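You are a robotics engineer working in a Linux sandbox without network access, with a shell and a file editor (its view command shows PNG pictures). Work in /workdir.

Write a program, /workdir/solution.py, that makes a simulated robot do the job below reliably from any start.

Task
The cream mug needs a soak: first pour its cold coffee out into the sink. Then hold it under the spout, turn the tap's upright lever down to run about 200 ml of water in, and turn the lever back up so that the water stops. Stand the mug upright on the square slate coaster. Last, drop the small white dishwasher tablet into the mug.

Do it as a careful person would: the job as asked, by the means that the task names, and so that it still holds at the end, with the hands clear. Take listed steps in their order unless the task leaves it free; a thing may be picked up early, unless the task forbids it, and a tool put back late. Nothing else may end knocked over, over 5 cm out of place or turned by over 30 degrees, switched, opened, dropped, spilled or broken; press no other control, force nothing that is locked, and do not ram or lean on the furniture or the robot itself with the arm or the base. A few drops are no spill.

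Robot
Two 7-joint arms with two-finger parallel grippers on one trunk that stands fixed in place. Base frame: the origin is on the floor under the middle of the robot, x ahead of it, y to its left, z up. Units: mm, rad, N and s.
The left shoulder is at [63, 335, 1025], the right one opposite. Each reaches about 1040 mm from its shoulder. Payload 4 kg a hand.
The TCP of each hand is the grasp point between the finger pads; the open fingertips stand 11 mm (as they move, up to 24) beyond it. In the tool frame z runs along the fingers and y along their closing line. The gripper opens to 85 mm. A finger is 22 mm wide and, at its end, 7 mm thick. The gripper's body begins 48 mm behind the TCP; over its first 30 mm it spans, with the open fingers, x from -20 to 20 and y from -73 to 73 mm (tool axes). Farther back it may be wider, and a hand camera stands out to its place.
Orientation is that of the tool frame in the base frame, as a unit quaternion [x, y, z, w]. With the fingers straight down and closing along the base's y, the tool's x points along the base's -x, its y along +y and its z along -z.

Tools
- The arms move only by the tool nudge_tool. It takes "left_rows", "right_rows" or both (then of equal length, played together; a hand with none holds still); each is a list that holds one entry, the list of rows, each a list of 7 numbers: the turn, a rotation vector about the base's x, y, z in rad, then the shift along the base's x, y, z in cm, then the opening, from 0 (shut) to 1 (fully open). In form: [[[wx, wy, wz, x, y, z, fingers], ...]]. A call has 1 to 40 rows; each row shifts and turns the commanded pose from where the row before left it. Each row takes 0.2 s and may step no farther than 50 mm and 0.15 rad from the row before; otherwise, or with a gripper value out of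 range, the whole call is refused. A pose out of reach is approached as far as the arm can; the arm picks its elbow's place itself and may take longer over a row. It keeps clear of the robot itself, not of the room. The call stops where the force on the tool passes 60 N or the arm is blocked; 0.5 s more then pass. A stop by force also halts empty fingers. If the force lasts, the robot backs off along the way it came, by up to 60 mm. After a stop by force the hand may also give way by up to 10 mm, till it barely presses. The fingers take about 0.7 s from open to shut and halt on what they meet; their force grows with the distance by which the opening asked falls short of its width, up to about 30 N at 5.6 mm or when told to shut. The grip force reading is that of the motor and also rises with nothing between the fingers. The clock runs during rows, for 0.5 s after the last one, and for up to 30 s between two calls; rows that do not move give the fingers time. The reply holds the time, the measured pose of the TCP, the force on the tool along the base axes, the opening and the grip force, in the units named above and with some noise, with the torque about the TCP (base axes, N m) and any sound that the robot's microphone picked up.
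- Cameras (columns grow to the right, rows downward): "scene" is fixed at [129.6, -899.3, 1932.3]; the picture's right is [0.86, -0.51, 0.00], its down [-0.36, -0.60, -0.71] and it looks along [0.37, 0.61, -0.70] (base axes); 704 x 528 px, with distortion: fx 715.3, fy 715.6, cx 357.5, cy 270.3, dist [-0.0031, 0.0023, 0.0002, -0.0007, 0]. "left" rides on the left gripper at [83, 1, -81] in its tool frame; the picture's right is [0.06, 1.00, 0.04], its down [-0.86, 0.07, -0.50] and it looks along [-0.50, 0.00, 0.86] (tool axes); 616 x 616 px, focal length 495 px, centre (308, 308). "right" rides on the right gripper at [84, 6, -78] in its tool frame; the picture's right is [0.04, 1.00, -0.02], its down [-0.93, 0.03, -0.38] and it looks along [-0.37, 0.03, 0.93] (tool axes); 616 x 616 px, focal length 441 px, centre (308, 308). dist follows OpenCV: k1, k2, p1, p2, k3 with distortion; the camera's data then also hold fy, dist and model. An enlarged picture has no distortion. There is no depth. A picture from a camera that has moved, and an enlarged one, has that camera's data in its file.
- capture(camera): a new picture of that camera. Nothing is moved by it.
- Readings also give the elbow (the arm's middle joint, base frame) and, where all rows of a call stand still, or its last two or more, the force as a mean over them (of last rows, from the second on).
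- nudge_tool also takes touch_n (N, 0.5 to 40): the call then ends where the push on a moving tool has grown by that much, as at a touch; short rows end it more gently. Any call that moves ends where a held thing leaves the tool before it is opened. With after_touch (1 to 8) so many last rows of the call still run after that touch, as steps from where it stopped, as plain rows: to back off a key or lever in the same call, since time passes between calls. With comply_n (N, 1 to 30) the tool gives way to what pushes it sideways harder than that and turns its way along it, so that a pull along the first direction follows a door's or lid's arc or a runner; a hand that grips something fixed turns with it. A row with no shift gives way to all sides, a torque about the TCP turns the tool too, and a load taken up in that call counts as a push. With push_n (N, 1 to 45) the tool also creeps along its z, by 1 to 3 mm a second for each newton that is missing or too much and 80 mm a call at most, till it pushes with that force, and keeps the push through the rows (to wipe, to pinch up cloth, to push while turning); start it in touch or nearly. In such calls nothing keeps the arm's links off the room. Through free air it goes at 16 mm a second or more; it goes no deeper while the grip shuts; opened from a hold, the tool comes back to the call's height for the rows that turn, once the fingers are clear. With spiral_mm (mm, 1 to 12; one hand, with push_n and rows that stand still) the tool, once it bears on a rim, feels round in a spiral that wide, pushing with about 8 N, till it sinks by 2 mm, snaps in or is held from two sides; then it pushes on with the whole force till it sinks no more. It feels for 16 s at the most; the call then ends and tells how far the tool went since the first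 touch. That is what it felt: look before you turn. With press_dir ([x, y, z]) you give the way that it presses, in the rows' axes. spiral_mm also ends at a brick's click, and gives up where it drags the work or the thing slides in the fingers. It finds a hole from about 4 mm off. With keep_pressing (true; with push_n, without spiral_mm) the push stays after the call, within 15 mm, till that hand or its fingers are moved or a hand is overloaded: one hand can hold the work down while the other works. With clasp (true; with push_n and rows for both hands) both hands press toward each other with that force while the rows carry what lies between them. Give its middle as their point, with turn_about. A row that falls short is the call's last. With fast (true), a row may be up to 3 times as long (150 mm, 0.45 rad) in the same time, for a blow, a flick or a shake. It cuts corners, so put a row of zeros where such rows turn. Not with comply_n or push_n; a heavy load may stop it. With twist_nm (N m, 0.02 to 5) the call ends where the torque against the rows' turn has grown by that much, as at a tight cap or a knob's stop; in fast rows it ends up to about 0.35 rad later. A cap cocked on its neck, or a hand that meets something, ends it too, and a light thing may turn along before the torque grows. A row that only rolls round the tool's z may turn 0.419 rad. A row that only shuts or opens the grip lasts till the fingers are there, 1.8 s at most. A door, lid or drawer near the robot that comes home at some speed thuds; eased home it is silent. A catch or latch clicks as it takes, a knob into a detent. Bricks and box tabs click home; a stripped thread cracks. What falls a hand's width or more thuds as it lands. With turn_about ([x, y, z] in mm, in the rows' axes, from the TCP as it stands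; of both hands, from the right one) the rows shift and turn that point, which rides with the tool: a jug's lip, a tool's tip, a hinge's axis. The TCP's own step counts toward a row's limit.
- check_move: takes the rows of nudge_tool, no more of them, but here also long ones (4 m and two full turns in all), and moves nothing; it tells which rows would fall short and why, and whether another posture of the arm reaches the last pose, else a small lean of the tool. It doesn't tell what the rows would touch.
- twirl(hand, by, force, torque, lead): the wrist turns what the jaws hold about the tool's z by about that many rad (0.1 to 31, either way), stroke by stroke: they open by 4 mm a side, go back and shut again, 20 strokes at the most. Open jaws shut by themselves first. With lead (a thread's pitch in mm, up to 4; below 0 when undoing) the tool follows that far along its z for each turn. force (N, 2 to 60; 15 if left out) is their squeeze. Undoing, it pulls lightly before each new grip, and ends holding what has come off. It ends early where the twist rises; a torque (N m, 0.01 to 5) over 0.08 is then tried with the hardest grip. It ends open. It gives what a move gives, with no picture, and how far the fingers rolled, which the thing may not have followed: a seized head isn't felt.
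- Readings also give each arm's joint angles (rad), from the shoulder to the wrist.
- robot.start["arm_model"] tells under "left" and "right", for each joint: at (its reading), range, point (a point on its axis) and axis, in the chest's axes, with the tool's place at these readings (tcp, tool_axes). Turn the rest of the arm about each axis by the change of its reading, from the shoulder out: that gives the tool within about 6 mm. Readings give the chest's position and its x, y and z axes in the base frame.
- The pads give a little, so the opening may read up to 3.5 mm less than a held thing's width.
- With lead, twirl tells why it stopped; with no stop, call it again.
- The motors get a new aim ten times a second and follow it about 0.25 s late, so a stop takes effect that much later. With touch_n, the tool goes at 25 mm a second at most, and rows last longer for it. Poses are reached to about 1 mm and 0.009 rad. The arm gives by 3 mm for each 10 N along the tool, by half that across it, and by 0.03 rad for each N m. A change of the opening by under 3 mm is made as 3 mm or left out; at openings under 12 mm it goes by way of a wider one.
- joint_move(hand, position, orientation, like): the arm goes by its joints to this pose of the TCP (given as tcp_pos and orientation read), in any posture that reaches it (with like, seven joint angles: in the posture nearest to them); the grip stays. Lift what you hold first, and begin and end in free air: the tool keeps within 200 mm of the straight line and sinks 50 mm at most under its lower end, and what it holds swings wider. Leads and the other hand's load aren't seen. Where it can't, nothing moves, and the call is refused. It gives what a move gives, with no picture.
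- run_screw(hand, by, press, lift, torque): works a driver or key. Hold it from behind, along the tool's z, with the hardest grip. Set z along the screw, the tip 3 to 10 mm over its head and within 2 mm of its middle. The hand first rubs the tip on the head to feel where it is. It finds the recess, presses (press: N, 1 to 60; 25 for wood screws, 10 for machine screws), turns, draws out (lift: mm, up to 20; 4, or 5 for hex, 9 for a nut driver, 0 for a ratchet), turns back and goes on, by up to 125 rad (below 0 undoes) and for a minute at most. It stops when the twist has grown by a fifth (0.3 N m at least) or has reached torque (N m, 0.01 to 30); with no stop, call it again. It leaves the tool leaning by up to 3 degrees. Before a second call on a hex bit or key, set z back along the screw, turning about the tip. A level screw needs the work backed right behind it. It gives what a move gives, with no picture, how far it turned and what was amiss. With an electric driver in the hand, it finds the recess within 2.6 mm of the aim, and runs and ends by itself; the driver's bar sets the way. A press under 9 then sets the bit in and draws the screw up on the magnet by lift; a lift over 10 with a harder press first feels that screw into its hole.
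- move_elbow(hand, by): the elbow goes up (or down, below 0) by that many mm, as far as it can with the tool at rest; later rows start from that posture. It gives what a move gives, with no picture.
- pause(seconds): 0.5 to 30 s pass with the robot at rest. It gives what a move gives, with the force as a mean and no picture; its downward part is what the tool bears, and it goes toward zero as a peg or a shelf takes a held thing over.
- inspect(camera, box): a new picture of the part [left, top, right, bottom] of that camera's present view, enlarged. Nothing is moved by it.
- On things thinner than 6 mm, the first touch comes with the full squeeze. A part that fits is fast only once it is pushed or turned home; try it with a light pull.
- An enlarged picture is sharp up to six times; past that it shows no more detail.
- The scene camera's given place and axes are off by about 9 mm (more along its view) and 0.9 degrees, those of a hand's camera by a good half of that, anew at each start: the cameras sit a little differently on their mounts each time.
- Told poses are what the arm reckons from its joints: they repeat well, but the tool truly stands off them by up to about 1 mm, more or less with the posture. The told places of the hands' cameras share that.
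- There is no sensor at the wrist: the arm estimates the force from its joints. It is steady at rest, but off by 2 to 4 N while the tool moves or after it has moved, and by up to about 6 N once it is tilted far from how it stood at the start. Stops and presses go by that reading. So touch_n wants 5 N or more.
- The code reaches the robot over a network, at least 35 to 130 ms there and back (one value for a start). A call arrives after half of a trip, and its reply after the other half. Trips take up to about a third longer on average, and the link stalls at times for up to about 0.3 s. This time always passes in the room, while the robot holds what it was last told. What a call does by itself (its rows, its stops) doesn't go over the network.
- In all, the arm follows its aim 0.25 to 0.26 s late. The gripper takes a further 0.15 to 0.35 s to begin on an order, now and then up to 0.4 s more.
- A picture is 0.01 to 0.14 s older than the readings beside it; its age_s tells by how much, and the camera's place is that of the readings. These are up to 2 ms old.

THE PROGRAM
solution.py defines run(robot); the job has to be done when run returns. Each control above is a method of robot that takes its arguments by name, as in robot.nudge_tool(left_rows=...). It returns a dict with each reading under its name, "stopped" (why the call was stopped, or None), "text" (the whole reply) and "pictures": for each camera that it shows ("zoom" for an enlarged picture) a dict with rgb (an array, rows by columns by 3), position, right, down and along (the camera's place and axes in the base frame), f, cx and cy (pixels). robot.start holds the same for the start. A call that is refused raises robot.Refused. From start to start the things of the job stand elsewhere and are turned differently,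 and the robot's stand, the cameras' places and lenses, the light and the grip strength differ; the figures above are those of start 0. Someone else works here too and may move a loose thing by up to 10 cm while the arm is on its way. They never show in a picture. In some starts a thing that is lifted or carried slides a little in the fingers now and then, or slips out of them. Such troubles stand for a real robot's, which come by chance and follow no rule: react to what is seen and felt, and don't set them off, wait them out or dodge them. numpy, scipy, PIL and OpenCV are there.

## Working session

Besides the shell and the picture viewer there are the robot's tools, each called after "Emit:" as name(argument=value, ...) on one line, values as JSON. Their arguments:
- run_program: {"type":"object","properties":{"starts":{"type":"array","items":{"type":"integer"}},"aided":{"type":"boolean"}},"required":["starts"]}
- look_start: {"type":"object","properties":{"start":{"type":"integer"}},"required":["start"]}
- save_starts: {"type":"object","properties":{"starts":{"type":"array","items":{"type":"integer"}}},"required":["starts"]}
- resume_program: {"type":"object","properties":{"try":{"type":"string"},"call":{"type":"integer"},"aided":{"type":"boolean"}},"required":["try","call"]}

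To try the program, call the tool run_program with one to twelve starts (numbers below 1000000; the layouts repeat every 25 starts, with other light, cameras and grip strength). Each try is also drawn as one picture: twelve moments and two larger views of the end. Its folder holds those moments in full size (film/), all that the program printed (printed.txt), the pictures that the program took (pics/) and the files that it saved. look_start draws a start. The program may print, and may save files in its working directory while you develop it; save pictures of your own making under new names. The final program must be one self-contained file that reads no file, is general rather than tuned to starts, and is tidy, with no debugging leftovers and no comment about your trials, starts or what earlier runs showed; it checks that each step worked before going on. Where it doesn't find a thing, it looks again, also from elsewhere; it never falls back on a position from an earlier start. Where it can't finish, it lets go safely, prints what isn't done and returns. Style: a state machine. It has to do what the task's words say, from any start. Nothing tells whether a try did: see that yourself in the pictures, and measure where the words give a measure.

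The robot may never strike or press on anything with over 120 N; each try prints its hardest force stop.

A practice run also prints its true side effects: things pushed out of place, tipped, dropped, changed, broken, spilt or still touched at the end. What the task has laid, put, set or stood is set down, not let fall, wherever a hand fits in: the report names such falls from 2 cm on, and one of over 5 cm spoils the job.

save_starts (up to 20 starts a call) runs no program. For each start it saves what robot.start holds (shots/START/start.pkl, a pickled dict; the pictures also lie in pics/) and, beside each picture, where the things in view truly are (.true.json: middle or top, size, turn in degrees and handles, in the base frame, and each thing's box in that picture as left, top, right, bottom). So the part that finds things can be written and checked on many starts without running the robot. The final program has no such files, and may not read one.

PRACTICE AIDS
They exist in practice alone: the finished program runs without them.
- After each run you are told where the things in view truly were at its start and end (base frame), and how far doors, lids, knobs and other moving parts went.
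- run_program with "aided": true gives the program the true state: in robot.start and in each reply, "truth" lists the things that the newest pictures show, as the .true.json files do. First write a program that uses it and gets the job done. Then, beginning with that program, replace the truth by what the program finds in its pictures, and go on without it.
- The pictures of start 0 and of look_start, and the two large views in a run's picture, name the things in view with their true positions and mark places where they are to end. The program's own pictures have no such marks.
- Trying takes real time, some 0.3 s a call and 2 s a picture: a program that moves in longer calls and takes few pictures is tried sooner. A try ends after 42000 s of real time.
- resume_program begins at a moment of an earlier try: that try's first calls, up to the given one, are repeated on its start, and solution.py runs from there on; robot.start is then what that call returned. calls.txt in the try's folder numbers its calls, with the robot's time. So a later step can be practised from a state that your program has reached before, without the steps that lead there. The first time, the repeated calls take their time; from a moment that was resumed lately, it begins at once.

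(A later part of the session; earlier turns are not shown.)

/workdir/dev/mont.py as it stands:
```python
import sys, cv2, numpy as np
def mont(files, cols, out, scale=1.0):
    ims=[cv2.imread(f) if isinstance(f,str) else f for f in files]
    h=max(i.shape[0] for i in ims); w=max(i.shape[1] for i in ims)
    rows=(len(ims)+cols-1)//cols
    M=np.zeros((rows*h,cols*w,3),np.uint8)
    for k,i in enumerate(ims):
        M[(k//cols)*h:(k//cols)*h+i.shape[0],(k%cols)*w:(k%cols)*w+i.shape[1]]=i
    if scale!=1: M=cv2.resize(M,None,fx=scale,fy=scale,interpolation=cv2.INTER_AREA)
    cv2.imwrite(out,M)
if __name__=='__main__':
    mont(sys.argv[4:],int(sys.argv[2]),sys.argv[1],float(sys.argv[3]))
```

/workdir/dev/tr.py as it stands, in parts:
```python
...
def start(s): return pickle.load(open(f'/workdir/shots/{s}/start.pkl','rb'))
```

View /workdir/dev/m.png

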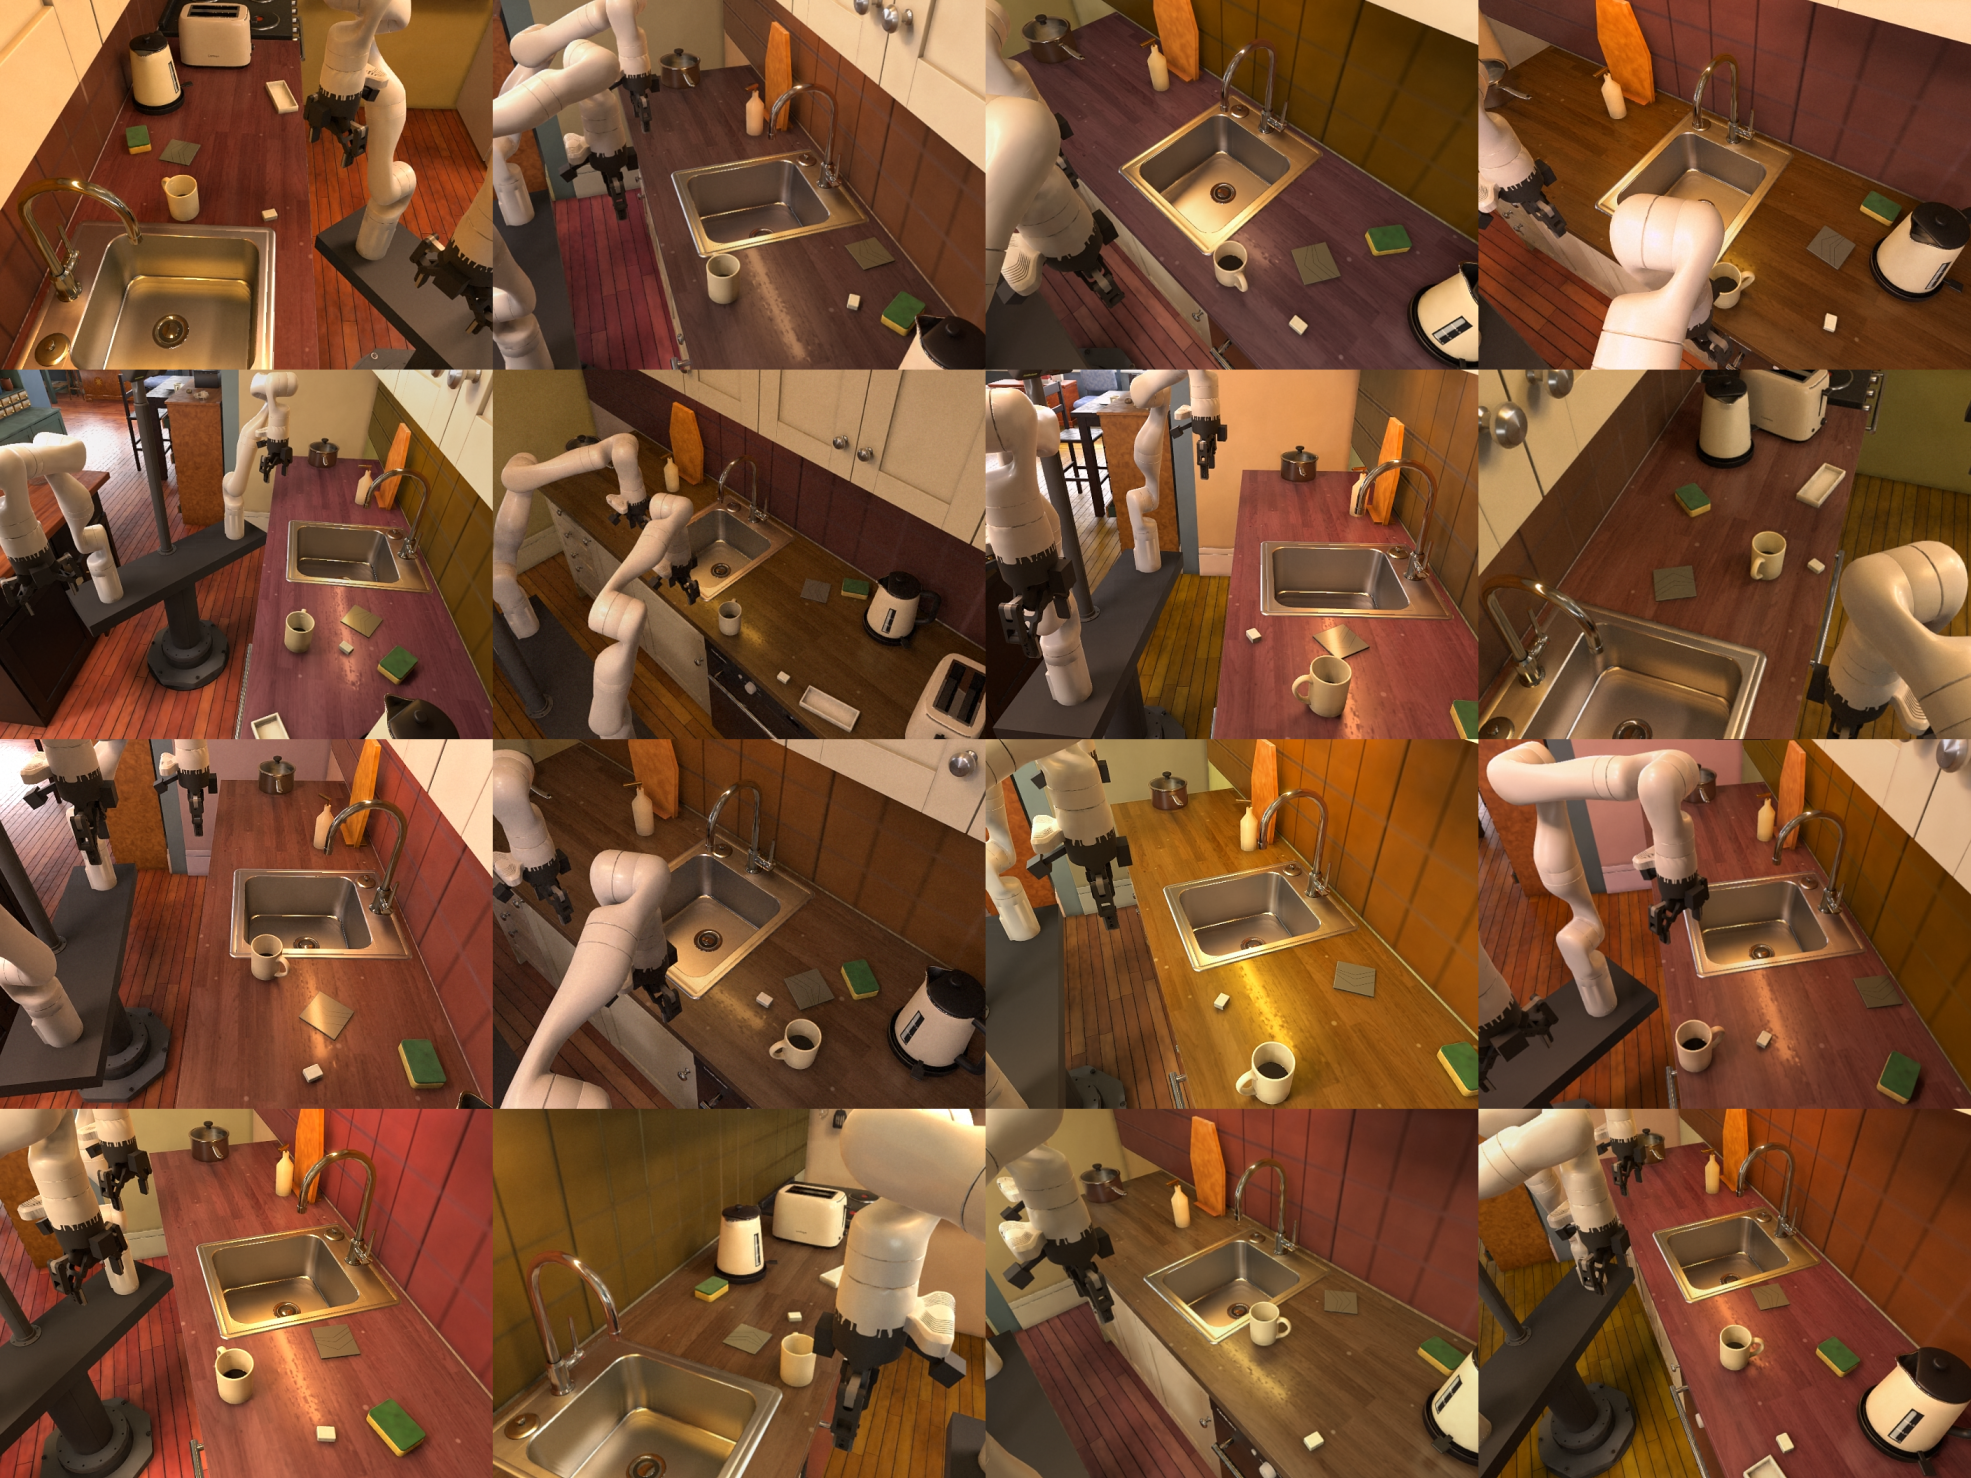

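```bash
cd /workdir; cat > dev/xlib.py <<'E'
import numpy as np, cv2, pickle, json, time
from scipy.spatial.transform import Rotation as Rot
np.set_printoptions(precision=2, suppress=True, linewidth=200)
def frame(az, pitch, roll=0.0):
    az,pitch,roll=np.radians([az,pitch,roll])
    z=np.array([np.cos(az)*np.cos(pitch),np.sin(az)*np.cos(pitch),-np.sin(pitch)])
    x=np.array([np.cos(az)*np.sin(pitch),np.sin(az)*np.sin(pitch),np.cos(pitch)])
    return np.c_[x,np.cross(z,x),z]@Rot.from_rotvec([0,0,roll]).as_matrix()
class X:
    def __init__(s,robot):
        s.r=robot; s.last=robot.start; s.g={h:(1.0 if robot.start[h+'_opening']>84 else 0.0) for h in('left','right')}; s.T={}; s.n=0; s.upd(robot.start)
    def upd(s,d):
        if 'left_tcp_pos' in d: s.last=d
        for t in d.get('truth',[]) or []:
            s.T[t['name']]=t
        return d
    def pose(s,h): return np.array(s.last[h+'_tcp_pos']),Rot.from_quat(s.last[h+'_orientation']).as_matrix()
    def rows(s,h,p,R,g=None,step=40,rstep=0.13):
        p0,R0=s.pose(h)
        if p is None: p=p0
        if R is None: R=R0
        if g is not None: s.g[h]=g
        w=Rot.from_matrix(R@R0.T).as_rotvec(); d=np.array(p)-p0
        n=int(max(1,np.ceil(np.linalg.norm(d)/step),np.ceil(np.linalg.norm(w)/rstep)))
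        return [[*(w/n),*(d/n/10),s.g[h]]]*n
    def go(s,h,p,R=None,g=None,step=40,rstep=0.13,**kw):
        rows=s.rows(h,p,R,g,step,rstep)
        for i in range(0,len(rows),40):
            d=s.upd(s.r.nudge_tool(**{h+'_rows':[[list(map(float,r)) for r in rows[i:i+40]]]},**kw))
            if d['stopped']: break
        p1,R1=s.pose(h)
        print('go',h,'t',d['time_s'],'at',p1,'err',None if p is None else p1-p,None if R is None else np.degrees(Rot.from_matrix(R1@R.T).as_rotvec()),'q',d[h+'_joint angles'],'F',d[h+'_wrist_force'],d[h+'_opening'],d['stopped'])
        return d
    def grip(s,h,g):
        s.g[h]=g
        d=s.upd(s.r.nudge_tool(**{h+'_rows':[[[0,0,0,0,0,0,g]]]}))
        print('grip',d['time_s'],d[h+'_opening'],d[h+'_gripper_force'],d[h+'_wrist_force'],d['stopped']); return d
    def jm(s,h,p,R,like=None):
        kw={} if like is None else {'like':list(map(float,like))}
        d=s.upd(s.r.joint_move(hand=h,position=list(map(float,p)),orientation=list(map(float,Rot.from_matrix(R).as_quat())),**kw))
        print('jm',d['time_s'],s.pose(h)[0]-p,d[h+'_joint angles'],like,d['stopped']); return d
    def keep(s,d,key,name):
        pickle.dump({'pic':d['pictures'][key],'state':{k:v for k,v in s.last.items() if k!='pictures'},'truth':d.get('truth')},open(f'{name}.pkl','wb'))
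        return d['pictures'][key]
    def cap(s,c,name):
        return s.keep(s.upd(s.r.capture(camera=c)),c,name)
    def zoom(s,c,box,name):
        return s.keep(s.upd(s.r.inspect(camera=c,box=[int(b) for b in box])),'zoom',name)
    def sink(s):
        k=s.T['sink bowl']; s.yaw=k['yaw']+90; a=np.radians(s.yaw)
        s.SR=Rot.from_rotvec([0,0,a]).as_matrix(); s.SO=np.array([*k['centre'][:2],k['foot_top_z'][1]]); s.sc=k['size'][0]/346
    def W(s,u,v,z): return s.SO+s.SR@np.array([u,v,z])
def proj(c,P):
    d=np.array(P,float)-c['position']; z=d@c['along']
    return np.stack([c['cx']+c['f']*(d@c['right'])/z,c['cy']+c.get('fy',c['f'])*(d@c['down'])/z],-1)
E
cat > dev/e1.py <<'E'
def run(robot):
    import os,sys
    print(os.getcwd(), sys.version, [m for m in dir(robot) if not m.startswith('_')])
    x=X(robot); x.sink()
    sc=robot.start['pictures']['scene']
    u=proj(sc,x.W(230,-30,80))
    z=x.zoom('scene',[u[0]-55,u[1]-55,u[0]+55,u[1]+55],'z0')
    print({k:(v if k!='rgb' else v.shape) for k,v in z.items()})
    d=x.go('left',x.W(-200,150,300),frame(x.yaw,40,180))
    print(d['text'], d.keys(), d['pictures'].keys())
    x.cap('left','a')
    x.go('right',x.W(-150,-250,280),frame(x.yaw+20,50,180))
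    x.go('right',x.W(60,-150,150),frame(x.yaw+25,40,180))
    x.cap('right','b')
    x.go('right',x.W(130,-190,130),frame(x.yaw+55,45,180))
    d=robot.capture(camera='right'); print(d['text'], d.keys())
    x.cap('right','c')
    x.cap('scene','d')
    x.cap('left','e')
    for i in range(6):
        d=robot.pause(seconds=0.5 if i<4 else 2); print(d['time_s'],d['right_wrist_force'],d['right_torque'],d['left_wrist_force'])
    print(d['text'])
    print(robot.check_move(right_rows=[[[0,0,0,10,0,0,1],[0,0,0,10,0,0,1],[0,0,0,10,0,0,1]]]))
    print(robot.check_move(right_rows=[[[0,0,0,-10,0,0,1]]])['text'])
    for t in x.T.values(): print(t)
E
cat dev/xlib.py dev/e1.py > solution.py
```

```text
(no output)
```

Emit:
run_program(starts=[0], aided=true)

```text
start 0: the program ran to its end; ended at 18 s after 19 calls; force stops 0; side effects: none; picture: runs/004_start0/film.png
truly, at the start (base frame, mm): mug middle [538.0, -272.0, 937.0], turned -64.0 degrees; sink bowl middle [758.0, 3.0, 735.0], turned -89.0 degrees; slate coaster middle [690.0, -335.0, 893.0], turned -96.0 degrees; dishwasher tablet middle [610.0, -476.0, 898.0], turned -59.0 degrees; dishwasher power button middle [473.0, -444.0, 753.0], slid to -0.0 (shut 0.0, open 2.0); dishwasher program dial middle [465.0, -503.0, 759.0], turned to 0.0 degrees (shut 0.0, open 240.0)
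truly, at the end (base frame, mm): mug middle [538.0, -272.0, 937.0], turned -64.0 degrees; sink bowl middle [758.0, 3.0, 735.0], turned -89.0 degrees; slate coaster middle [690.0, -335.0, 893.0], turned -96.0 degrees; dishwasher tablet middle [610.0, -476.0, 898.0], turned -59.0 degrees; tap lever middle [988.0, -53.0, 961.0], turned to 0.0 degrees (shut 0.0, open 40.0); tap spout middle [910.0, 5.0, 1157.0], turned to 0.0 degrees (shut 0.0, open 60.0); sponge middle [885.0, -499.0, 906.0]; plug middle [976.0, 123.0, 906.0], turned -134.0 degrees
truly, parts that move: dishwasher power button slides from 0 (shut) to 2 (open) mm: -0 at the start, -0 to -0 on the way, -0 at the end; dishwasher program dial turns from 0 (shut) to 240 (open) degrees: 0 at the start, 0 to 0 on the way, 0 at the end; tap spout turns from 0 (shut) to 60 (open) degrees: 0 at the start, 0 to 0 on the way, 0 at the end; tap lever turns from 0 (shut) to 40 (open) degrees: 0 at the start, 0 to 0 on the way, 0 at the end
 [[988.0, -58.0, 1025.0]], 'moves': 'turns', 'axis': [0.01, -1.0, 0.0], 'pivot': [987.0, -39.0, 942.0], 'now': 0.0, 'shut_open': [0.0, 40.0]}, {'name': 'tap spout', 'centre': [910.0, 5.0, 1157.0], 'handles': [[800.0, 4.0, 1121.0]], 'moves': 'turns', 'axis': [0.0, 0.0, 1.0], 'pivot': [987.0, 6.0, 981.0], 'now': 0.0, 'shut_open': [0.0, 60.0]}, {'name': 'sponge', 'centre': [885.0, -499.0, 906.0], 'corners': [[922.0, -461.0, 893.0], [864.0, -450.0, 893.0], [848.0, -537.0, 907.0], [906.0, -547.0, 893.0]], 'top_z': 921.0}, {'name': 'plug', 'centre': [976.0, 123.0, 906.0], 'size': [67.0, 67.0, 27.0], 'yaw': -134.0, 'tilt': 0, 'foot_top_z': [892.0, 919.0], 'handles': [[976.0, 123.0, 914.0]]}], 'pictures': {}}
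every row is in reach
{'name': 'mug', 'centre': [538.0, -272.0, 937.0], 'size': [114.0, 77.0, 93.0], 'yaw': -64.0, 'tilt': 0, 'foot_top_z': [890.0, 983.0], 'handles': [[562.0, -319.0, 944.0]]}
{'name': 'sink bowl', 'centre': [758.0, 3.0, 735.0], 'size': [340.0, 374.0, 310.0], 'yaw': -89.0, 'tilt': 0, 'foot_top_z': [580.0, 890.0]}
{'name': 'slate coaster', 'centre': [690.0, -335.0, 893.0], 'size': [96.0, 96.0, 6.0], 'yaw': -96.0, 'tilt': 0, 'foot_top_z': [890.0, 896.0]}
{'name': 'dishwasher tablet', 'centre': [610.0, -476.0, 898.0], 'size': [26.0, 35.0, 16.0], 'yaw': -59.0, 'tilt': 0, 'foot_top_z': [890.0, 906.0]}
{'name': 'dishwasher power button', 'centre': [473.0, -444.0, 753.0], 'handles': [[471.0, -444.0, 753.0]], 'moves': 'slides', 'axis': [1.0, 0.01, 0.0], 'now': -0.0, 'shut_open': [0.0, 2.0]}
{'name': 'dishwasher program dial', 'centre': [465.0, -503.0, 759.0], 'handles': [[462.0, -503.0, 759.0]], 'moves': 'turns', 'axis': [1.0, 0.01, 0.0], 'pivot': [476.0, -503.0, 759.0], 'now': 0.0, 'shut_open': [0.0, 240.0]}
{'name': 'tap spout', 'centre': [910.0, 5.0, 1157.0], 'handles': [[800.0, 4.0, 1121.0]], 'moves': 'turns', 'axis': [0.0, 0.0, 1.0], 'pivot': [987.0, 6.0, 981.0], 'now': 0.0, 'shut_open': [0.0, 60.0]}
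{'name': 'tap lever', 'centre': [988.0, -53.0, 961.0], 'handles': [[988.0, -58.0, 1025.0]], 'moves': 'turns', 'axis': [0.01, -1.0, 0.0], 'pivot': [987.0, -39.0, 942.0], 'now': 0.0, 'shut_open': [0.0, 40.0]}
{'name': 'plug', 'centre': [976.0, 123.0, 906.0], 'size': [67.0, 67.0, 27.0], 'yaw': -134.0, 'tilt': 0, 'foot_top_z': [892.0, 919.0], 'handles': [[976.0, 123.0, 914.0]]}
{'name': 'sponge', 'centre': [885.0, -499.0, 906.0], 'corners': [[922.0, -461.0, 893.0], [864.0, -450.0, 893.0], [848.0, -537.0, 907.0], [906.0, -547.0, 893.0]], 'top_z': 921.0}
```

```bash
cd /workdir; ls -R runs/004_start0 | head -60; cut -c1-330 runs/004_start0/printed.txt | head -90; cat runs/004_start0/calls.txt | cut -c1-150
```

```text
runs/004_start0:
a.pkl
b.pkl
c.pkl
calls.txt
d.pkl
e.pkl
film
film.png
pics
printed.txt
solution.py
z0.pkl

runs/004_start0/film:
00_0s.png
01_0s.png
02_6s.png
03_6s.png
04_6s.png
05_9s.png
06_9s.png
07_16s.png
08_16s.png
09_16s.png
10_18s.png
11_18s.png

runs/004_start0/pics:
000_left.json
000_left.png
000_right.json
000_right.png
000_scene.json
000_scene.png
001_zoom.json
001_zoom.png
003_left.json
003_left.png
007_right.json
007_right.png
009_right.json
009_right.png
010_right.json
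010_right.png
011_scene.json
011_scene.png
012_left.json
012_left.png
/workdir/runs/004_start0 3.13.15 (main, Aug  5 2026, 12:25:43) [GCC 15.3.0] ['Refused', 'start']
{'position': array([ 129.6, -899.3, 1932.3]), 'right': array([ 0.86, -0.51,  0.  ]), 'down': array([-0.36, -0.6 , -0.71]), 'along': array([ 0.37,  0.61, -0.7 ]), 'f': 3408.9, 'cx': -289.5, 'cy': 602.2, 'age_s': 0.04, 'rgb': (525, 704, 3)}
go left t 2.1 at [ 555.4  150.1 1191.4] err [-0.01  0.61  1.4 ] [-0.13  0.1  -0.18] q [0.527, 0.019, -0.086, 1.726, 0.705, 0.763, 2.152] F [1.5, -0.1, 0.8] 85.2 None
time_s: 2.1
left_tcp_pos: [555.4, 150.1, 1191.4]
left_orientation: [-0.007, 0.907, 0.002, 0.422]
left_wrist_force: [1.5, -0.1, 0.8]
left_torque: [-0.1, 0.07, 0.3]
left_opening: 85.2
left_gripper_force: 0.1
left_joint angles: [0.527, 0.019, -0.086, 1.726, 0.705, 0.763, 2.152]
left_elbow: [69.2, 331.0, 1445.0]
right_tcp_pos: [405.1, -362.1, 1174.1]
right_orientation: [-0.001, 1.0, 0.0, 0.0]
right_wrist_force: [0.4, -0.3, 0.2]
right_torque: [0.05, 0.01, 0.04]
right_opening: 85.2
right_gripper_force: 0.1
right_joint angles: [1.094, 0.295, 1.644, 1.393, -0.3, 1.763, -2.646]
right_elbow: [130.1, -222.0, 1425.9]
left joints allow a turn about the tool's z of: [0.873, -5.061]
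chest position: [0.1, 0.0, 1024.8]
chest axes: [[1.0, 0.0, 0.0], [0.0, 1.0, 0.0], [0.0, 0.0, 1.0]] dict_keys(['stopped', 'text', 'time_s', 'left_tcp_pos', 'left_orientation', 'left_wrist_force', 'left_torque', 'left_opening', 'left_gripper_force', 'left_joint angles', 'left_elbow', 'right_tcp_pos', 'right_orientation', 'right_wrist_force', 'right_torque', 'right_
go right t 4.2 at [ 612.3 -250.5 1169.6] err [-0.09 -0.92 -0.4 ] [-0.34  0.08  0.1 ] q [1.072, 0.274, 1.375, 1.58, -0.768, 0.995, -2.292] F [-1.6, -1.3, -1.8] 85.2 None
go right t 6.1 at [ 820.7 -146.1 1040.5] err [ 0.09 -0.17  0.5 ] [ 0.37  0.11 -0.32] q [0.595, 0.789, 0.899, 1.304, -1.429, 0.796, -1.97] F [-2.2, -2.1, -1.6] 85.2 None
go right t 8.3 at [ 888.4 -182.4 1020.7] err [-2.9  2.3  0.7] [ 0.04 -0.36 -0.87] q [-0.016, 1.237, 0.764, 0.084, -1.414, 1.41, -2.14] F [-1.4, -1.9, -2.0] 85.2 None
taken dict_keys(['stopped', 'text', 'taken', 'truth', 'pictures'])
9.8 [-1.5, -1.8, -1.9] [0.47, -0.12, 0.13] [1.4, -1.3, 1.3]
10.8 [-1.5, -1.8, -1.9] [0.48, -0.12, 0.16] [1.4, -1.2, 1.3]
11.9 [-1.5, -1.8, -1.9] [0.47, -0.12, 0.14] [1.4, -1.3, 1.3]
13.0 [-1.5, -1.9, -1.9] [0.47, -0.14, 0.13] [1.4, -1.3, 1.3]
15.6 [-1.5, -1.9, -1.9] [0.47, -0.14, 0.14] [1.4, -1.3, 1.4]
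18.1 [-1.5, -1.9, -1.9] [0.5, -0.13, 0.13] [1.4, -1.2, 1.3]
time_s: 18.1
left_tcp_pos: [555.6, 149.5, 1190.6]
left_orientation: [-0.007, 0.907, 0.003, 0.422]
left_wrist_force: [1.4, -1.2, 1.3]
left_mean force: [1.4, -1.27, 1.33]
left_torque: [0.07, 0.23, 0.42]
left_opening: 85.2
left_gripper_force: 0.0
left_joint angles: [0.529, 0.023, -0.086, 1.726, 0.71, 0.764, 2.147]
left_elbow: [69.8, 330.1, 1445.1]
right_tcp_pos: [888.6, -182.2, 1020.9]
right_orientation: [-0.427, 0.818, 0.177, 0.342]
right_wrist_force: [-1.5, -1.9, -1.9]
right_mean force: [-1.49, -1.86, -1.91]
right_torque: [0.5, -0.13, 0.13]
right_opening: 85.2
right_gripper_force: 0.1
right_joint angles: [-0.016, 1.237, 0.764, 0.086, -1.414, 1.41, -2.14]
right_elbow: [459.0, -343.1, 1157.9]
chest position: [0.1, 0.0, 1024.8]
chest axes: [[1.0, 0.0, 0.0], [0.0, 1.0, 0.0], [0.0, 0.0, 1.0]]
{'stopped': None, 'text': 'right hand would fall short: row 1, 2, 3 (row 1: joint 4 at its end (1 is at the shoulder); short by 98.0 mm and 0.0 rad; no clear posture reaches the last pose from here)', 'right hand would fall short': 'row 1, 2, 3 (row 1: joint 4 at its end (1 is at the shoulder); short by 98.0 mm and 0.0 rad; no c
every row is in reach
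{'name': 'mug', 'centre': [538.0, -272.0, 937.0], 'size': [114.0, 77.0, 93.0], 'yaw': -64.0, 'tilt': 0, 'foot_top_z': [890.0, 983.0], 'handles': [[562.0, -319.0, 944.0]]}
{'name': 'sink bowl', 'centre': [758.0, 3.0, 735.0], 'size': [340.0, 374.0, 310.0], 'yaw': -89.0, 'tilt': 0, 'foot_top_z': [580.0, 890.0]}
{'name': 'slate coaster', 'centre': [690.0, -335.0, 893.0], 'size': [96.0, 96.0, 6.0], 'yaw': -96.0, 'tilt': 0, 'foot_top_z': [890.0, 896.0]}
{'name': 'dishwasher tablet', 'centre': [610.0, -476.0, 898.0], 'size': [26.0, 35.0, 16.0], 'yaw': -59.0, 'tilt': 0, 'foot_top_z': [890.0, 906.0]}
{'name': 'dishwasher power button', 'centre': [473.0, -444.0, 753.0], 'handles': [[471.0, -444.0, 753.0]], 'moves': 'slides', 'axis': [1.0, 0.01, 0.0], 'now': -0.0, 'shut_open': [0.0, 2.0]}
{'name': 'dishwasher program dial', 'centre': [465.0, -503.0, 759.0], 'handles': [[462.0, -503.0, 759.0]], 'moves': 'turns', 'axis': [1.0, 0.01, 0.0], 'pivot': [476.0, -503.0, 759.0], 'now': 0.0, 'shut_open': [0.0, 240.0]}
{'name': 'tap spout', 'centre': [910.0, 5.0, 1157.0], 'handles': [[800.0, 4.0, 1121.0]], 'moves': 'turns', 'axis': [0.0, 0.0, 1.0], 'pivot': [987.0, 6.0, 981.0], 'now': 0.0, 'shut_open': [0.0, 60.0]}
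{'name': 'tap lever', 'centre': [988.0, -53.0, 961.0], 'handles': [[988.0, -58.0, 1025.0]], 'moves': 'turns', 'axis': [0.01, -1.0, 0.0], 'pivot': [987.0, -39.0, 942.0], 'now': 0.0, 'shut_open': [0.0, 40.0]}
{'name': 'plug', 'centre': [976.0, 123.0, 906.0], 'size': [67.0, 67.0, 27.0], 'yaw': -134.0, 'tilt': 0, 'foot_top_z': [892.0, 919.0], 'handles': [[976.0, 123.0, 914.0]]}
{'name': 'sponge', 'centre': [885.0, -499.0, 906.0], 'corners': [[922.0, -461.0, 893.0], [864.0, -450.0, 893.0], [848.0, -537.0, 907.0], [906.0, -547.0, 893.0]], 'top_z': 921.0}
1 0.1 s inspect
2 2.1 s nudge_tool
3 2.2 s capture
4 4.2 s nudge_tool
5 6.1 s nudge_tool
6 6.2 s capture
7 8.3 s nudge_tool
8 8.4 s capture
9 8.5 s capture
10 8.6 s capture
11 8.7 s capture
12 9.8 s pause
13 10.8 s pause
14 11.9 s pause
15 13.0 s pause
16 15.6 s pause
17 18.1 s pause
18 18.2 s check_move
19 18.3 s check_move
```

```bash
cd /workdir; P=runs/004_start0/pics; python3 dev/mont.py dev/m.png 3 0.9 $P/001_zoom.png $P/003_left.png $P/007_right.png $P/009_right.png $P/011_scene.png $P/012_left.png
```

```text
(no output)
```

View /workdir/dev/m.png

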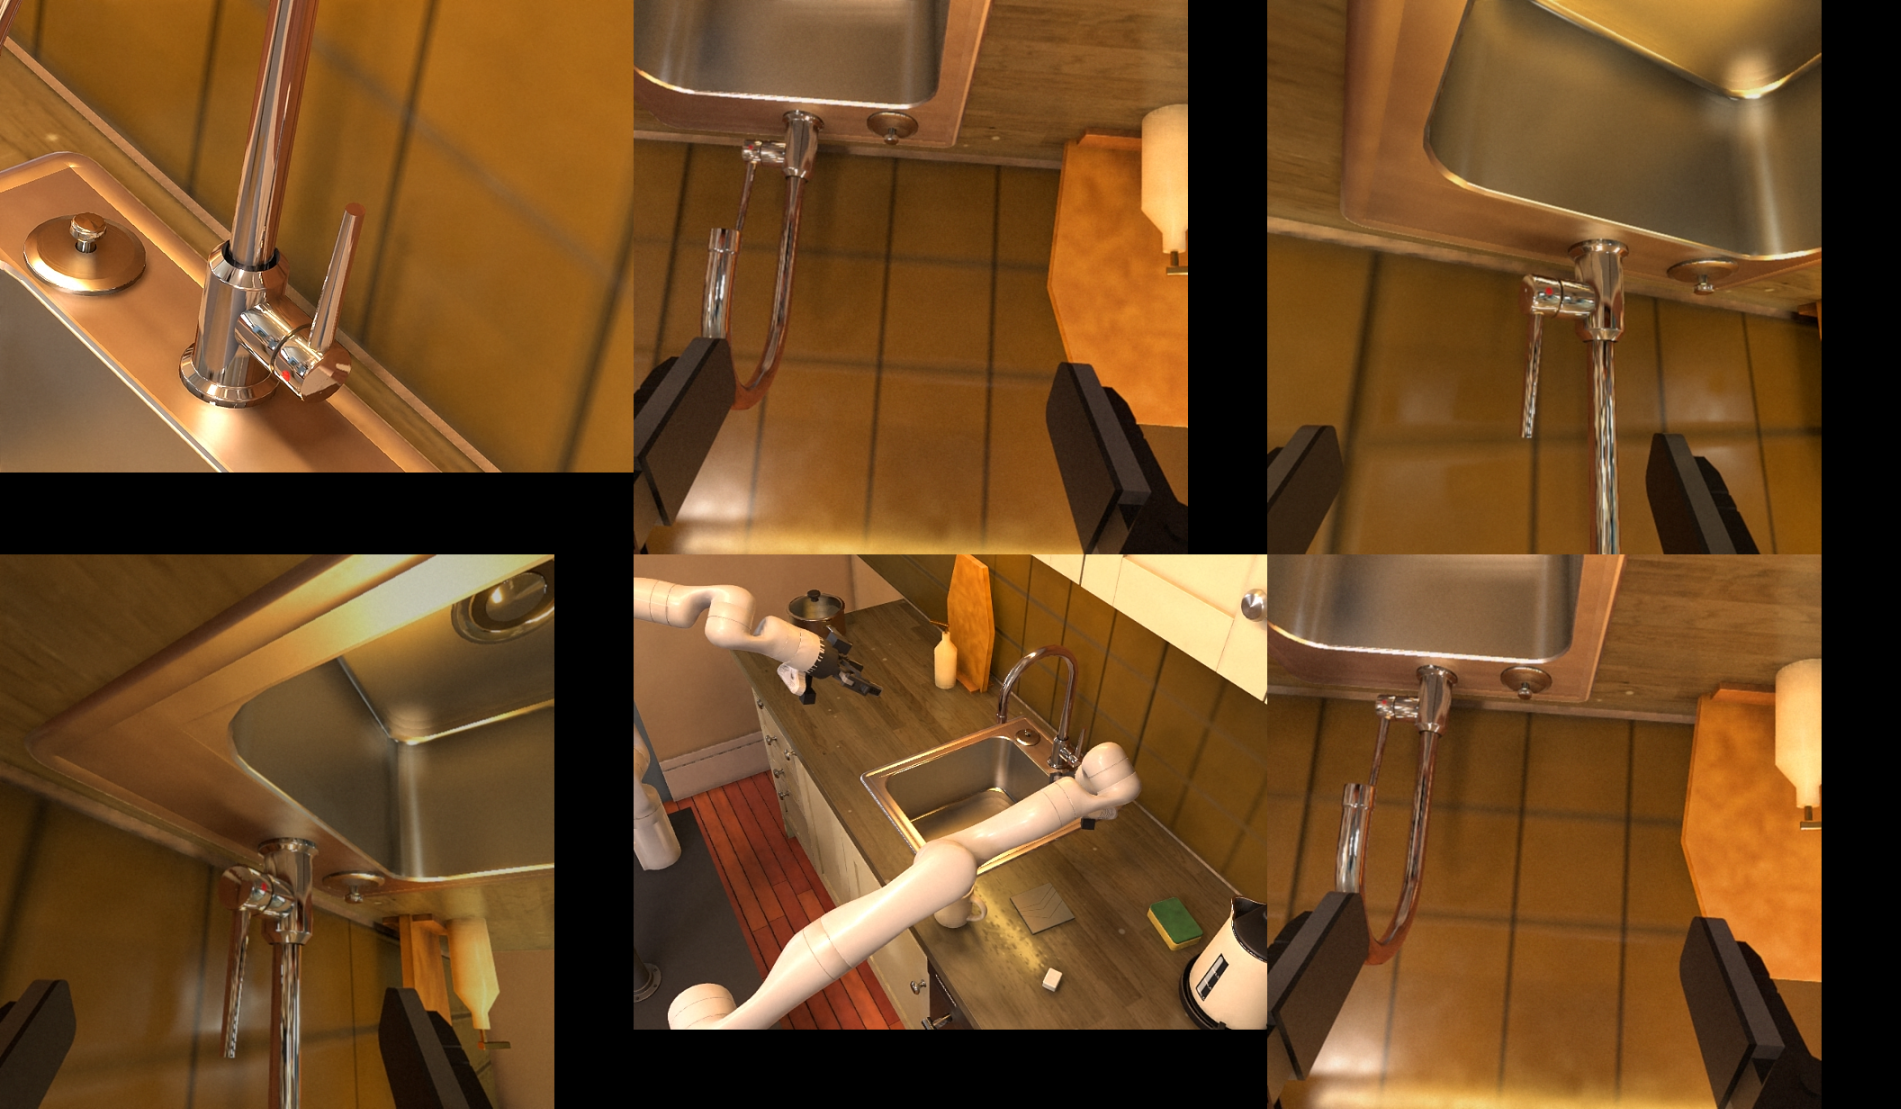

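```bash
cd /workdir/dev; cat > kin0.py <<'E'
class Kin:
    def __init__(s,start,h):
        m=start['arm_model'][h]; C=np.array(start['chest axes']).T; o=np.array(start['chest position'])
        s.q0=np.array(m['at']); s.lo,s.hi=np.array(m['range']).T
        s.P=np.array(m['point'])@C.T+o; s.A=np.array(m['axis'])@C.T; s.A/=np.linalg.norm(s.A,axis=1)[:,None]
        s.t=C@np.array(m['tcp'])+o; s.R=C@np.array(m['tool_axes']).T
    def fk(s,q):
        R=np.eye(3); t=np.zeros(3); P=[];A=[]
        for i in range(7):
            P.append(R@s.P[i]+t);A.append(R@s.A[i])
            r=Rot.from_rotvec(s.A[i]*(q[i]-s.q0[i])).as_matrix()
            t=R@(s.P[i]-r@s.P[i])+t; R=R@r
        return R@s.t+t,R@s.R,np.array(P),np.array(A)
    def ik(s,q,p,R,it=30,lam=0.02,W=np.ones(7)):
        q=np.array(q,float)
        for _ in range(it):
            t,Rt,P,A=s.fk(q)
            e=np.r_[(p-t)/1000,0.3*Rot.from_matrix(R@Rt.T).as_rotvec()]
            if np.linalg.norm(e)<1e-4: break
            J=np.r_[np.cross(A,(t-P)/1000).T,0.3*A.T]
            dq=W*(J.T@np.linalg.solve((J*W)@J.T+lam**2*np.eye(6),e))
            dq*=min(1,0.4/np.abs(dq).max())
            q=np.clip(q+dq,s.lo,s.hi)
        return q,np.linalg.norm(e)
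    def track(s,q,p,R,n=20,**k):
        p0,R0,_,_=s.fk(q); w=Rot.from_matrix(R@R0.T).as_rotvec()
        for a in np.linspace(0,1,n+1)[1:]:
            q,e=s.ik(q,p0+a*(p-p0),Rot.from_rotvec(a*w).as_matrix()@R0,**k)
        return q,e
E
cat kin0.py >> xlib.py; python3 - <<'E'
from xlib import *; from tr import *
d=start(0)
for h in['left','right']:
    k=Kin(d,h); t,R,P,A=k.fk(np.zeros(7)); print(h,t,R.ravel(),P,A,sep='\n')
k=Kin(d,'left'); q1=[0.527, 0.019, -0.086, 1.726, 0.705, 0.763, 2.152]
t,R,_,_=k.fk(q1); print(t); print(k.track(k.q0,t,R),q1)
k=Kin(d,'right'); Q=[k.q0,[1.072, 0.274, 1.375, 1.58, -0.768, 0.995, -2.292],[0.595, 0.789, 0.899, 1.304, -1.429, 0.796, -1.97],[-0.016, 1.237, 0.764, 0.084, -1.414, 1.41, -2.14]]
for a,b in zip(Q,Q[1:]):
    t,R,_,_=k.fk(b); print(t,k.track(a,t,R),b)
for s in list(range(27))+[30]:
    d=start(s); o=[]
    for h in ['left','right']:
        c=d['pictures'][h]; R=Rot.from_quat(d[h+'_orientation']).as_matrix()
        o+=[np.array(d[h+'_joint angles']).round(1), (R.T@(c['position']-d[h+'_tcp_pos'])).round(), round(np.degrees(np.arcsin((R.T@c['along'])[0]))), 'dist' in c]
    print(s,*o,d['pictures']['scene']['dist'][:2])
E
```

```text
left
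[  60.13  328.62 2069.4 ]
[-1. -0.  0.  0. -1. -0.  0. -0.  1.]
[[  60.07  330.01  896.4 ]
 [  60.07  335.34 1024.8 ]
 [  60.1   341.77 1235.16]
 [  60.06  335.42 1445.58]
 [  60.08  328.96 1654.02]
 [  60.09  328.75 1759.9 ]
 [  60.11  328.62 1927.3 ]]
[[ 0.  0. -1.]
 [-0.  1.  0.]
 [-0. -0.  1.]
 [-0.  1.  0.]
 [-0. -0.  1.]
 [-0.  1.  0.]
 [ 0. -0.  1.]]
right
[  60.21 -328.77 2069.47]
[-1. -0.  0.  0. -1. -0.  0. -0.  1.]
[[  60.13 -329.99  896.4 ]
 [  60.11 -335.41 1024.8 ]
 [  60.18 -341.74 1235.19]
 [  60.16 -335.41 1445.59]
 [  60.2  -329.06 1654.05]
 [  60.21 -328.87 1759.97]
 [  60.22 -328.72 1927.37]]
[[ 0.  0.  1.]
 [-0.  1.  0.]
 [ 0.  0. -1.]
 [-0.  1.  0.]
 [-0.  0. -1.]
 [ 0.  1.  0.]
 [-0.  0. -1.]]
[ 555.19  150.03 1191.4 ]
(array([ 0.54,  0.02, -0.08,  1.73,  0.7 ,  0.76,  2.15]), np.float64(5.3612997152449784e-05)) [0.527, 0.019, -0.086, 1.726, 0.705, 0.763, 2.152]
[ 612.01 -249.3  1169.36] (array([ 1.07,  0.28,  1.38,  1.58, -0.77,  1.  , -2.29]), np.float64(2.901135237827463e-05)) [1.072, 0.274, 1.375, 1.58, -0.768, 0.995, -2.292]
[ 820.85 -146.81 1040.29] (array([ 0.6 ,  0.79,  0.91,  1.3 , -1.44,  0.8 , -1.97]), np.float64(4.258860059489042e-06)) [0.595, 0.789, 0.899, 1.304, -1.429, 0.796, -1.97]
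[ 888.68 -181.64 1021.47] (array([-0.01,  1.23,  0.76,  0.09, -1.41,  1.41, -2.13]), np.float64(9.199954091696485e-05)) [-0.016, 1.237, 0.764, 0.084, -1.414, 1.41, -2.14]
0 [ 0.5  0.4 -0.2  0.9  0.1  1.8  2.5] [ 84.   0. -80.] -30 False [ 1.1  0.3  1.6  1.4 -0.3  1.8 -2.6] [ 85.   5. -79.] -22 False [-0.  0.]
1 [ 0.7  0.3 -0.   0.8  0.   2.   2.4] [ 82.  -0. -77.] -22 False [ 2.2 -0.5  1.3  1.4  0.5  1.8  2.3] [ 85.  -2. -81.] -23 False [ 0.01 -0.01]
2 [ 0.8  0.3  0.   0.9 -0.   1.9  2.4] [ 85.  -3. -77.] -23 False [ 1.7 -0.3  1.1  1.4  0.3  1.9  2.6] [ 85.  -4. -82.] -24 False [ 0.03 -0.01]
3 [ 0.6  0.2 -0.   1.1  0.   1.8  2.5] [ 77.  -0. -74.] -29 False [ 0.5  0.1 -0.   1.3  0.   1.8  2.6] [ 84.   2. -81.] -22 False [0.01 0.01]
4 [ 0.7  0.3 -0.1  1.2  0.   1.7  2.4] [ 78.  -7. -74.] -27 False [-0.6  0.1  0.5  1.3 -0.   1.8 -2.1] [ 86.   1. -80.] -24 False [-0.02  0.01]
5 [-1.1  0.4 -1.8  1.4  0.4  1.9  2.5] [ 81.   4. -77.] -27 False [ 0.7  0.6  0.   0.6 -0.   2.   2.5] [ 77.  -3. -77.] -22 False [-0.03 -0.  ]
6 [-1.6 -0.3 -1.   1.4 -0.3  1.9 -2.7] [ 83.   3. -79.] -28 False [ 0.7  0.5  0.   0.6 -0.   2.   2.5] [ 86.  -5. -79.] -21 False [-0.03  0.  ]
7 [ 0.7 -0.1  0.6  1.4  0.1  1.8  3. ] [ 78.  -6. -80.] -26 False [ 0.4  0.1  1.   1.2 -0.1  1.9 -2.6] [ 76.  -1. -77.] -25 False [-0.01  0.01]
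8 [0.7 0.2 0.  1.2 0.  1.7 2.4] [ 80.  -7. -75.] -26 False [0.5 0.  0.  1.3 0.  1.8 2.6] [ 79.  -6. -76.] -21 False [ 0.03 -0.01]
9 [ 1.2 -0.3  0.8  1.4  0.2  1.9  2.8] [ 80.  -5. -80.] -30 False [ 0.7  0.6 -0.   0.5  0.   2.1  2.5] [ 80.   4. -77.] -24 False [-0.01  0.02]
10 [ 0.7  0.3 -0.1  1.   0.   1.9  2.4] [ 74.  -2. -74.] -24 False [ 1.7 -0.4  1.1  1.4  0.3  1.9  2.6] [ 86.  -3. -79.] -28 False [0.02 0.  ]
11 [-0.8 -0.1 -0.6  1.4 -0.1  1.8 -3. ] [ 78.   1. -80.] -28 False [ 0.9  0.4  0.1  0.7 -0.   2.   2.3] [ 84.   6. -81.] -27 False [-0.01 -0.  ]
12 [ 0.8  0.4 -0.   0.8  0.   2.   2.3] [ 80.  -2. -81.] -21 False [ 1.5 -0.4  0.9  1.3  0.3  2.   2.7] [ 79.  -5. -82.] -21 False [0.   0.02]
13 [ 0.7  0.6  0.   0.5 -0.   2.   2.5] [ 78.  -4. -82.] -24 False [ 1.5 -0.3  1.   1.5  0.3  1.8  2.7] [ 79.   5. -82.] -28 False [0.01 0.  ]
14 [ 0.7  0.3  0.   1.1 -0.   1.8  2.4] [ 80.   1. -81.] -21 False [ 1.7 -0.2  1.   1.3  0.2  2.   2.5] [ 85.   2. -81.] -30 False [0.04 0.  ]
15 [ 0.4  0.2 -0.3  1.2  0.1  1.8  2.4] [ 78.   3. -76.] -22 False [ 1.9 -0.3  1.4  1.4  0.3  1.8  2.7] [ 82.   0. -77.] -26 False [0.02 0.  ]
16 [ 1.9 -0.3  1.3  1.4  0.3  1.8  2.5] [ 86.  -1. -78.] -23 False [-0.2  0.4  0.5  0.9 -0.2  1.9 -2.5] [ 78.   3. -80.] -21 False [ 0.02 -0.01]
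17 [ 0.5  0.4 -0.3  0.9  0.1  1.8  2.5] [ 83.   1. -79.] -29 False [-0.7  0.3 -1.3  1.4  0.2  1.7  2.6] [ 84.   2. -75.] -29 False [ 0.01 -0.01]
18 [ 0.7  0.4  0.   0.7 -0.   2.   2.4] [ 81.  -4. -75.] -27 False [-0.1  0.1  1.1  1.2 -0.1  1.8 -2. ] [ 84.  -5. -80.] -27 False [0.01 0.  ]
19 [ 0.3  0.3 -0.6  1.1  0.2  1.8  2.3] [ 82.  -3. -80.] -28 False [-0.1  0.1  1.1  1.4 -0.1  1.7 -2. ] [ 78.  -2. -78.] -22 False [ 0.04 -0.01]
20 [ 0.7  0.6 -0.1  0.6  0.1  2.   2.4] [ 84.  -2. -78.] -26 False [ 1.4 -0.2  0.7  1.3  0.2  2.   2.5] [ 85.  -5. -80.] -25 False [0.01 0.01]
21 [ 0.8  0.2  0.1  1.2 -0.   1.7  2.5] [ 83.   3. -79.] -29 False [-0.9  0.4 -1.6  1.4  0.4  1.7  2.5] [ 86.  -3. -81.] -28 False [0.   0.01]
22 [ 0.8  0.3  0.   0.9 -0.   2.   2.4] [ 76.  -4. -77.] -28 False [-0.9  0.3 -1.7  1.3  0.4  1.8  2.5] [ 81.   4. -79.] -29 False [0.01 0.01]
23 [-0.3 -0.   0.   1.4  0.   1.7 -2.9] [ 84.  -7. -80.] -23 False [ 0.9  0.4  0.   0.8 -0.   1.9  2.3] [ 77.  -1. -79.] -26 False [ 0.03 -0.01]
24 [ 0.8 -0.1  0.3  1.4  0.   1.8  2.7] [ 83.   2. -79.] -23 False [ 0.6  0.5 -0.   0.6  0.   2.   2.5] [ 84.   3. -79.] -25 False [ 0.03 -0.01]
25 [ 0.6  0.2 -0.   1.2  0.   1.7  2.5] [ 81.  -8. -77.] -23 False [ 1.3 -0.1  1.1  1.3  0.1  1.8  2.9] [ 82.  -2. -80.] -23 False [-0.04  0.02]
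26 [ 0.6  0.2 -0.   1.2  0.   1.7  2.5] [ 81.   3. -79.] -23 False [ 1.5 -0.1  0.9  1.4  0.1  1.9  2.6] [ 82.   2. -78.] -27 False [0.03 0.  ]
30 [-1.5 -0.3 -1.   1.4 -0.3  1.9 -2.6] [ 79.  -6. -76.] -27 False [ 0.6  0.5 -0.1  0.7  0.1  2.   2.5] [ 83.  -7. -78.] -22 False [-0.02  0.01]
```

```bash
cd /workdir; cat >> dev/xlib.py <<'E'
def choose(k,way,n=25,near=None):
    rng=np.random.default_rng(0); best=None
    for i in range(n):
        q,e=k.ik(rng.uniform(k.lo,k.hi)*0.7,*way[0],it=60)
        if e>1e-3: continue
        q0=q; m=9; 
        for p,R in way:
            q,e=k.track(q,p,R,n=5,it=10)
            P=k.fk(q)[2]
            m=min(m,np.minimum(q-k.lo,k.hi-q)[[0,1,2,4,5,6]].min(),(P[3][2]-1050)/200,1-e*300)
        if near is not None: m-=0.03*np.abs(q0-near).sum()
        if best is None or m>best[0]: best=(m,q0)
    print('choose',best); return best[1]
def rv(v): return Rot.from_rotvec(v).as_matrix()
E
cat > dev/e2.py <<'E'
def run(robot):
    x=X(robot); x.sink(); kl=Kin(robot.start,'left'); kr=Kin(robot.start,'right')
    m=x.T['mug']; g=np.array([*m['centre'][:2],m['foot_top_z'][1]-25]); R=frame(-55,20)
    pre=g-R[:,2]*80+[0,0,20]; hi=pre+[-30,60,170]
    Rp=frame(-35,20); ax=frame(-35,0)[:,2]
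    P=x.W(-30,20,75); S=np.array([800,4,x.SO[2]+70])
    way=[(hi,R),(pre,R),(g,R),(g+[0,0,40],R),(P+[0,0,30],Rp),(P,rv(ax*2.1)@Rp),(S,Rp)]
    x.go('right',[450,-560,1200])
    x.jm('left',hi,R,choose(kl,way,near=kl.q0))
    x.cap('left','hi')
    x.go('left',pre,R); x.cap('left','pre')
    x.go('left',g-R[:,2]*60,R)
    x.go('left',g,R,step=10,touch_n=8); x.cap('left','at')
    sc=robot.start['pictures']['scene']; u=proj(sc,g-R[:,2]*70)
    x.zoom('scene',[u[0]-80,u[1]-60,u[0]+80,u[1]+60],'zg')
    print(x.T['mug'])
    x.grip('left',0); x.cap('left','gr'); print(x.T['mug'])
    print(robot.pause(seconds=0.5)['left_mean force'])
    x.go('left',g+[0,0,40],R,step=10)
    print(robot.pause(seconds=0.5)['left_mean force'])
    x.go('left',P+[0,0,30],Rp,step=20,rstep=0.06); x.go('left',P,Rp,step=15)
    d=robot.pause(seconds=0.5); print(d['text']); x.cap('left','p0'); print(x.T['mug'])
    for a in (50,70,90,120):
        x.go('left',P,rv(ax*np.radians(a))@Rp,rstep=0.06); x.cap('left',f'p{a}'); print(x.T['mug'])
        if a==70:
            u=proj(sc,P); x.zoom('scene',[u[0]-120,u[1]-90,u[0]+120,u[1]+90],'zp')
    robot.pause(seconds=2)
    x.go('left',P,Rp); print(robot.pause(seconds=0.5)['left_mean force']); x.cap('left','pe'); print(x.T['mug'])
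    x.go('left',S,Rp,step=20)
    L=np.array([988,-58,1020.]); Rl=frame(15,20)
    x.jm('right',L-Rl[:,2]*220+[0,-100,60],Rl,choose(kr,[(L-Rl[:,2]*220+[0,-100,60],Rl),(L,Rl)],near=kr.q0))
    x.go('right',L-Rl[:,2]*90,Rl,g=0.4); x.cap('right','l0'); x.cap('left','s0'); x.cap('scene','s1')
    x.go('right',L-Rl[:,2]*8,Rl,step=10,touch_n=8); x.cap('right','l1')
    x.grip('right',0); x.cap('right','l2')
    print(x.T.get('tap lever'),x.T.get('tap spout'))
E
cat dev/xlib.py dev/e2.py > solution.py
```

```text
(no output)
```

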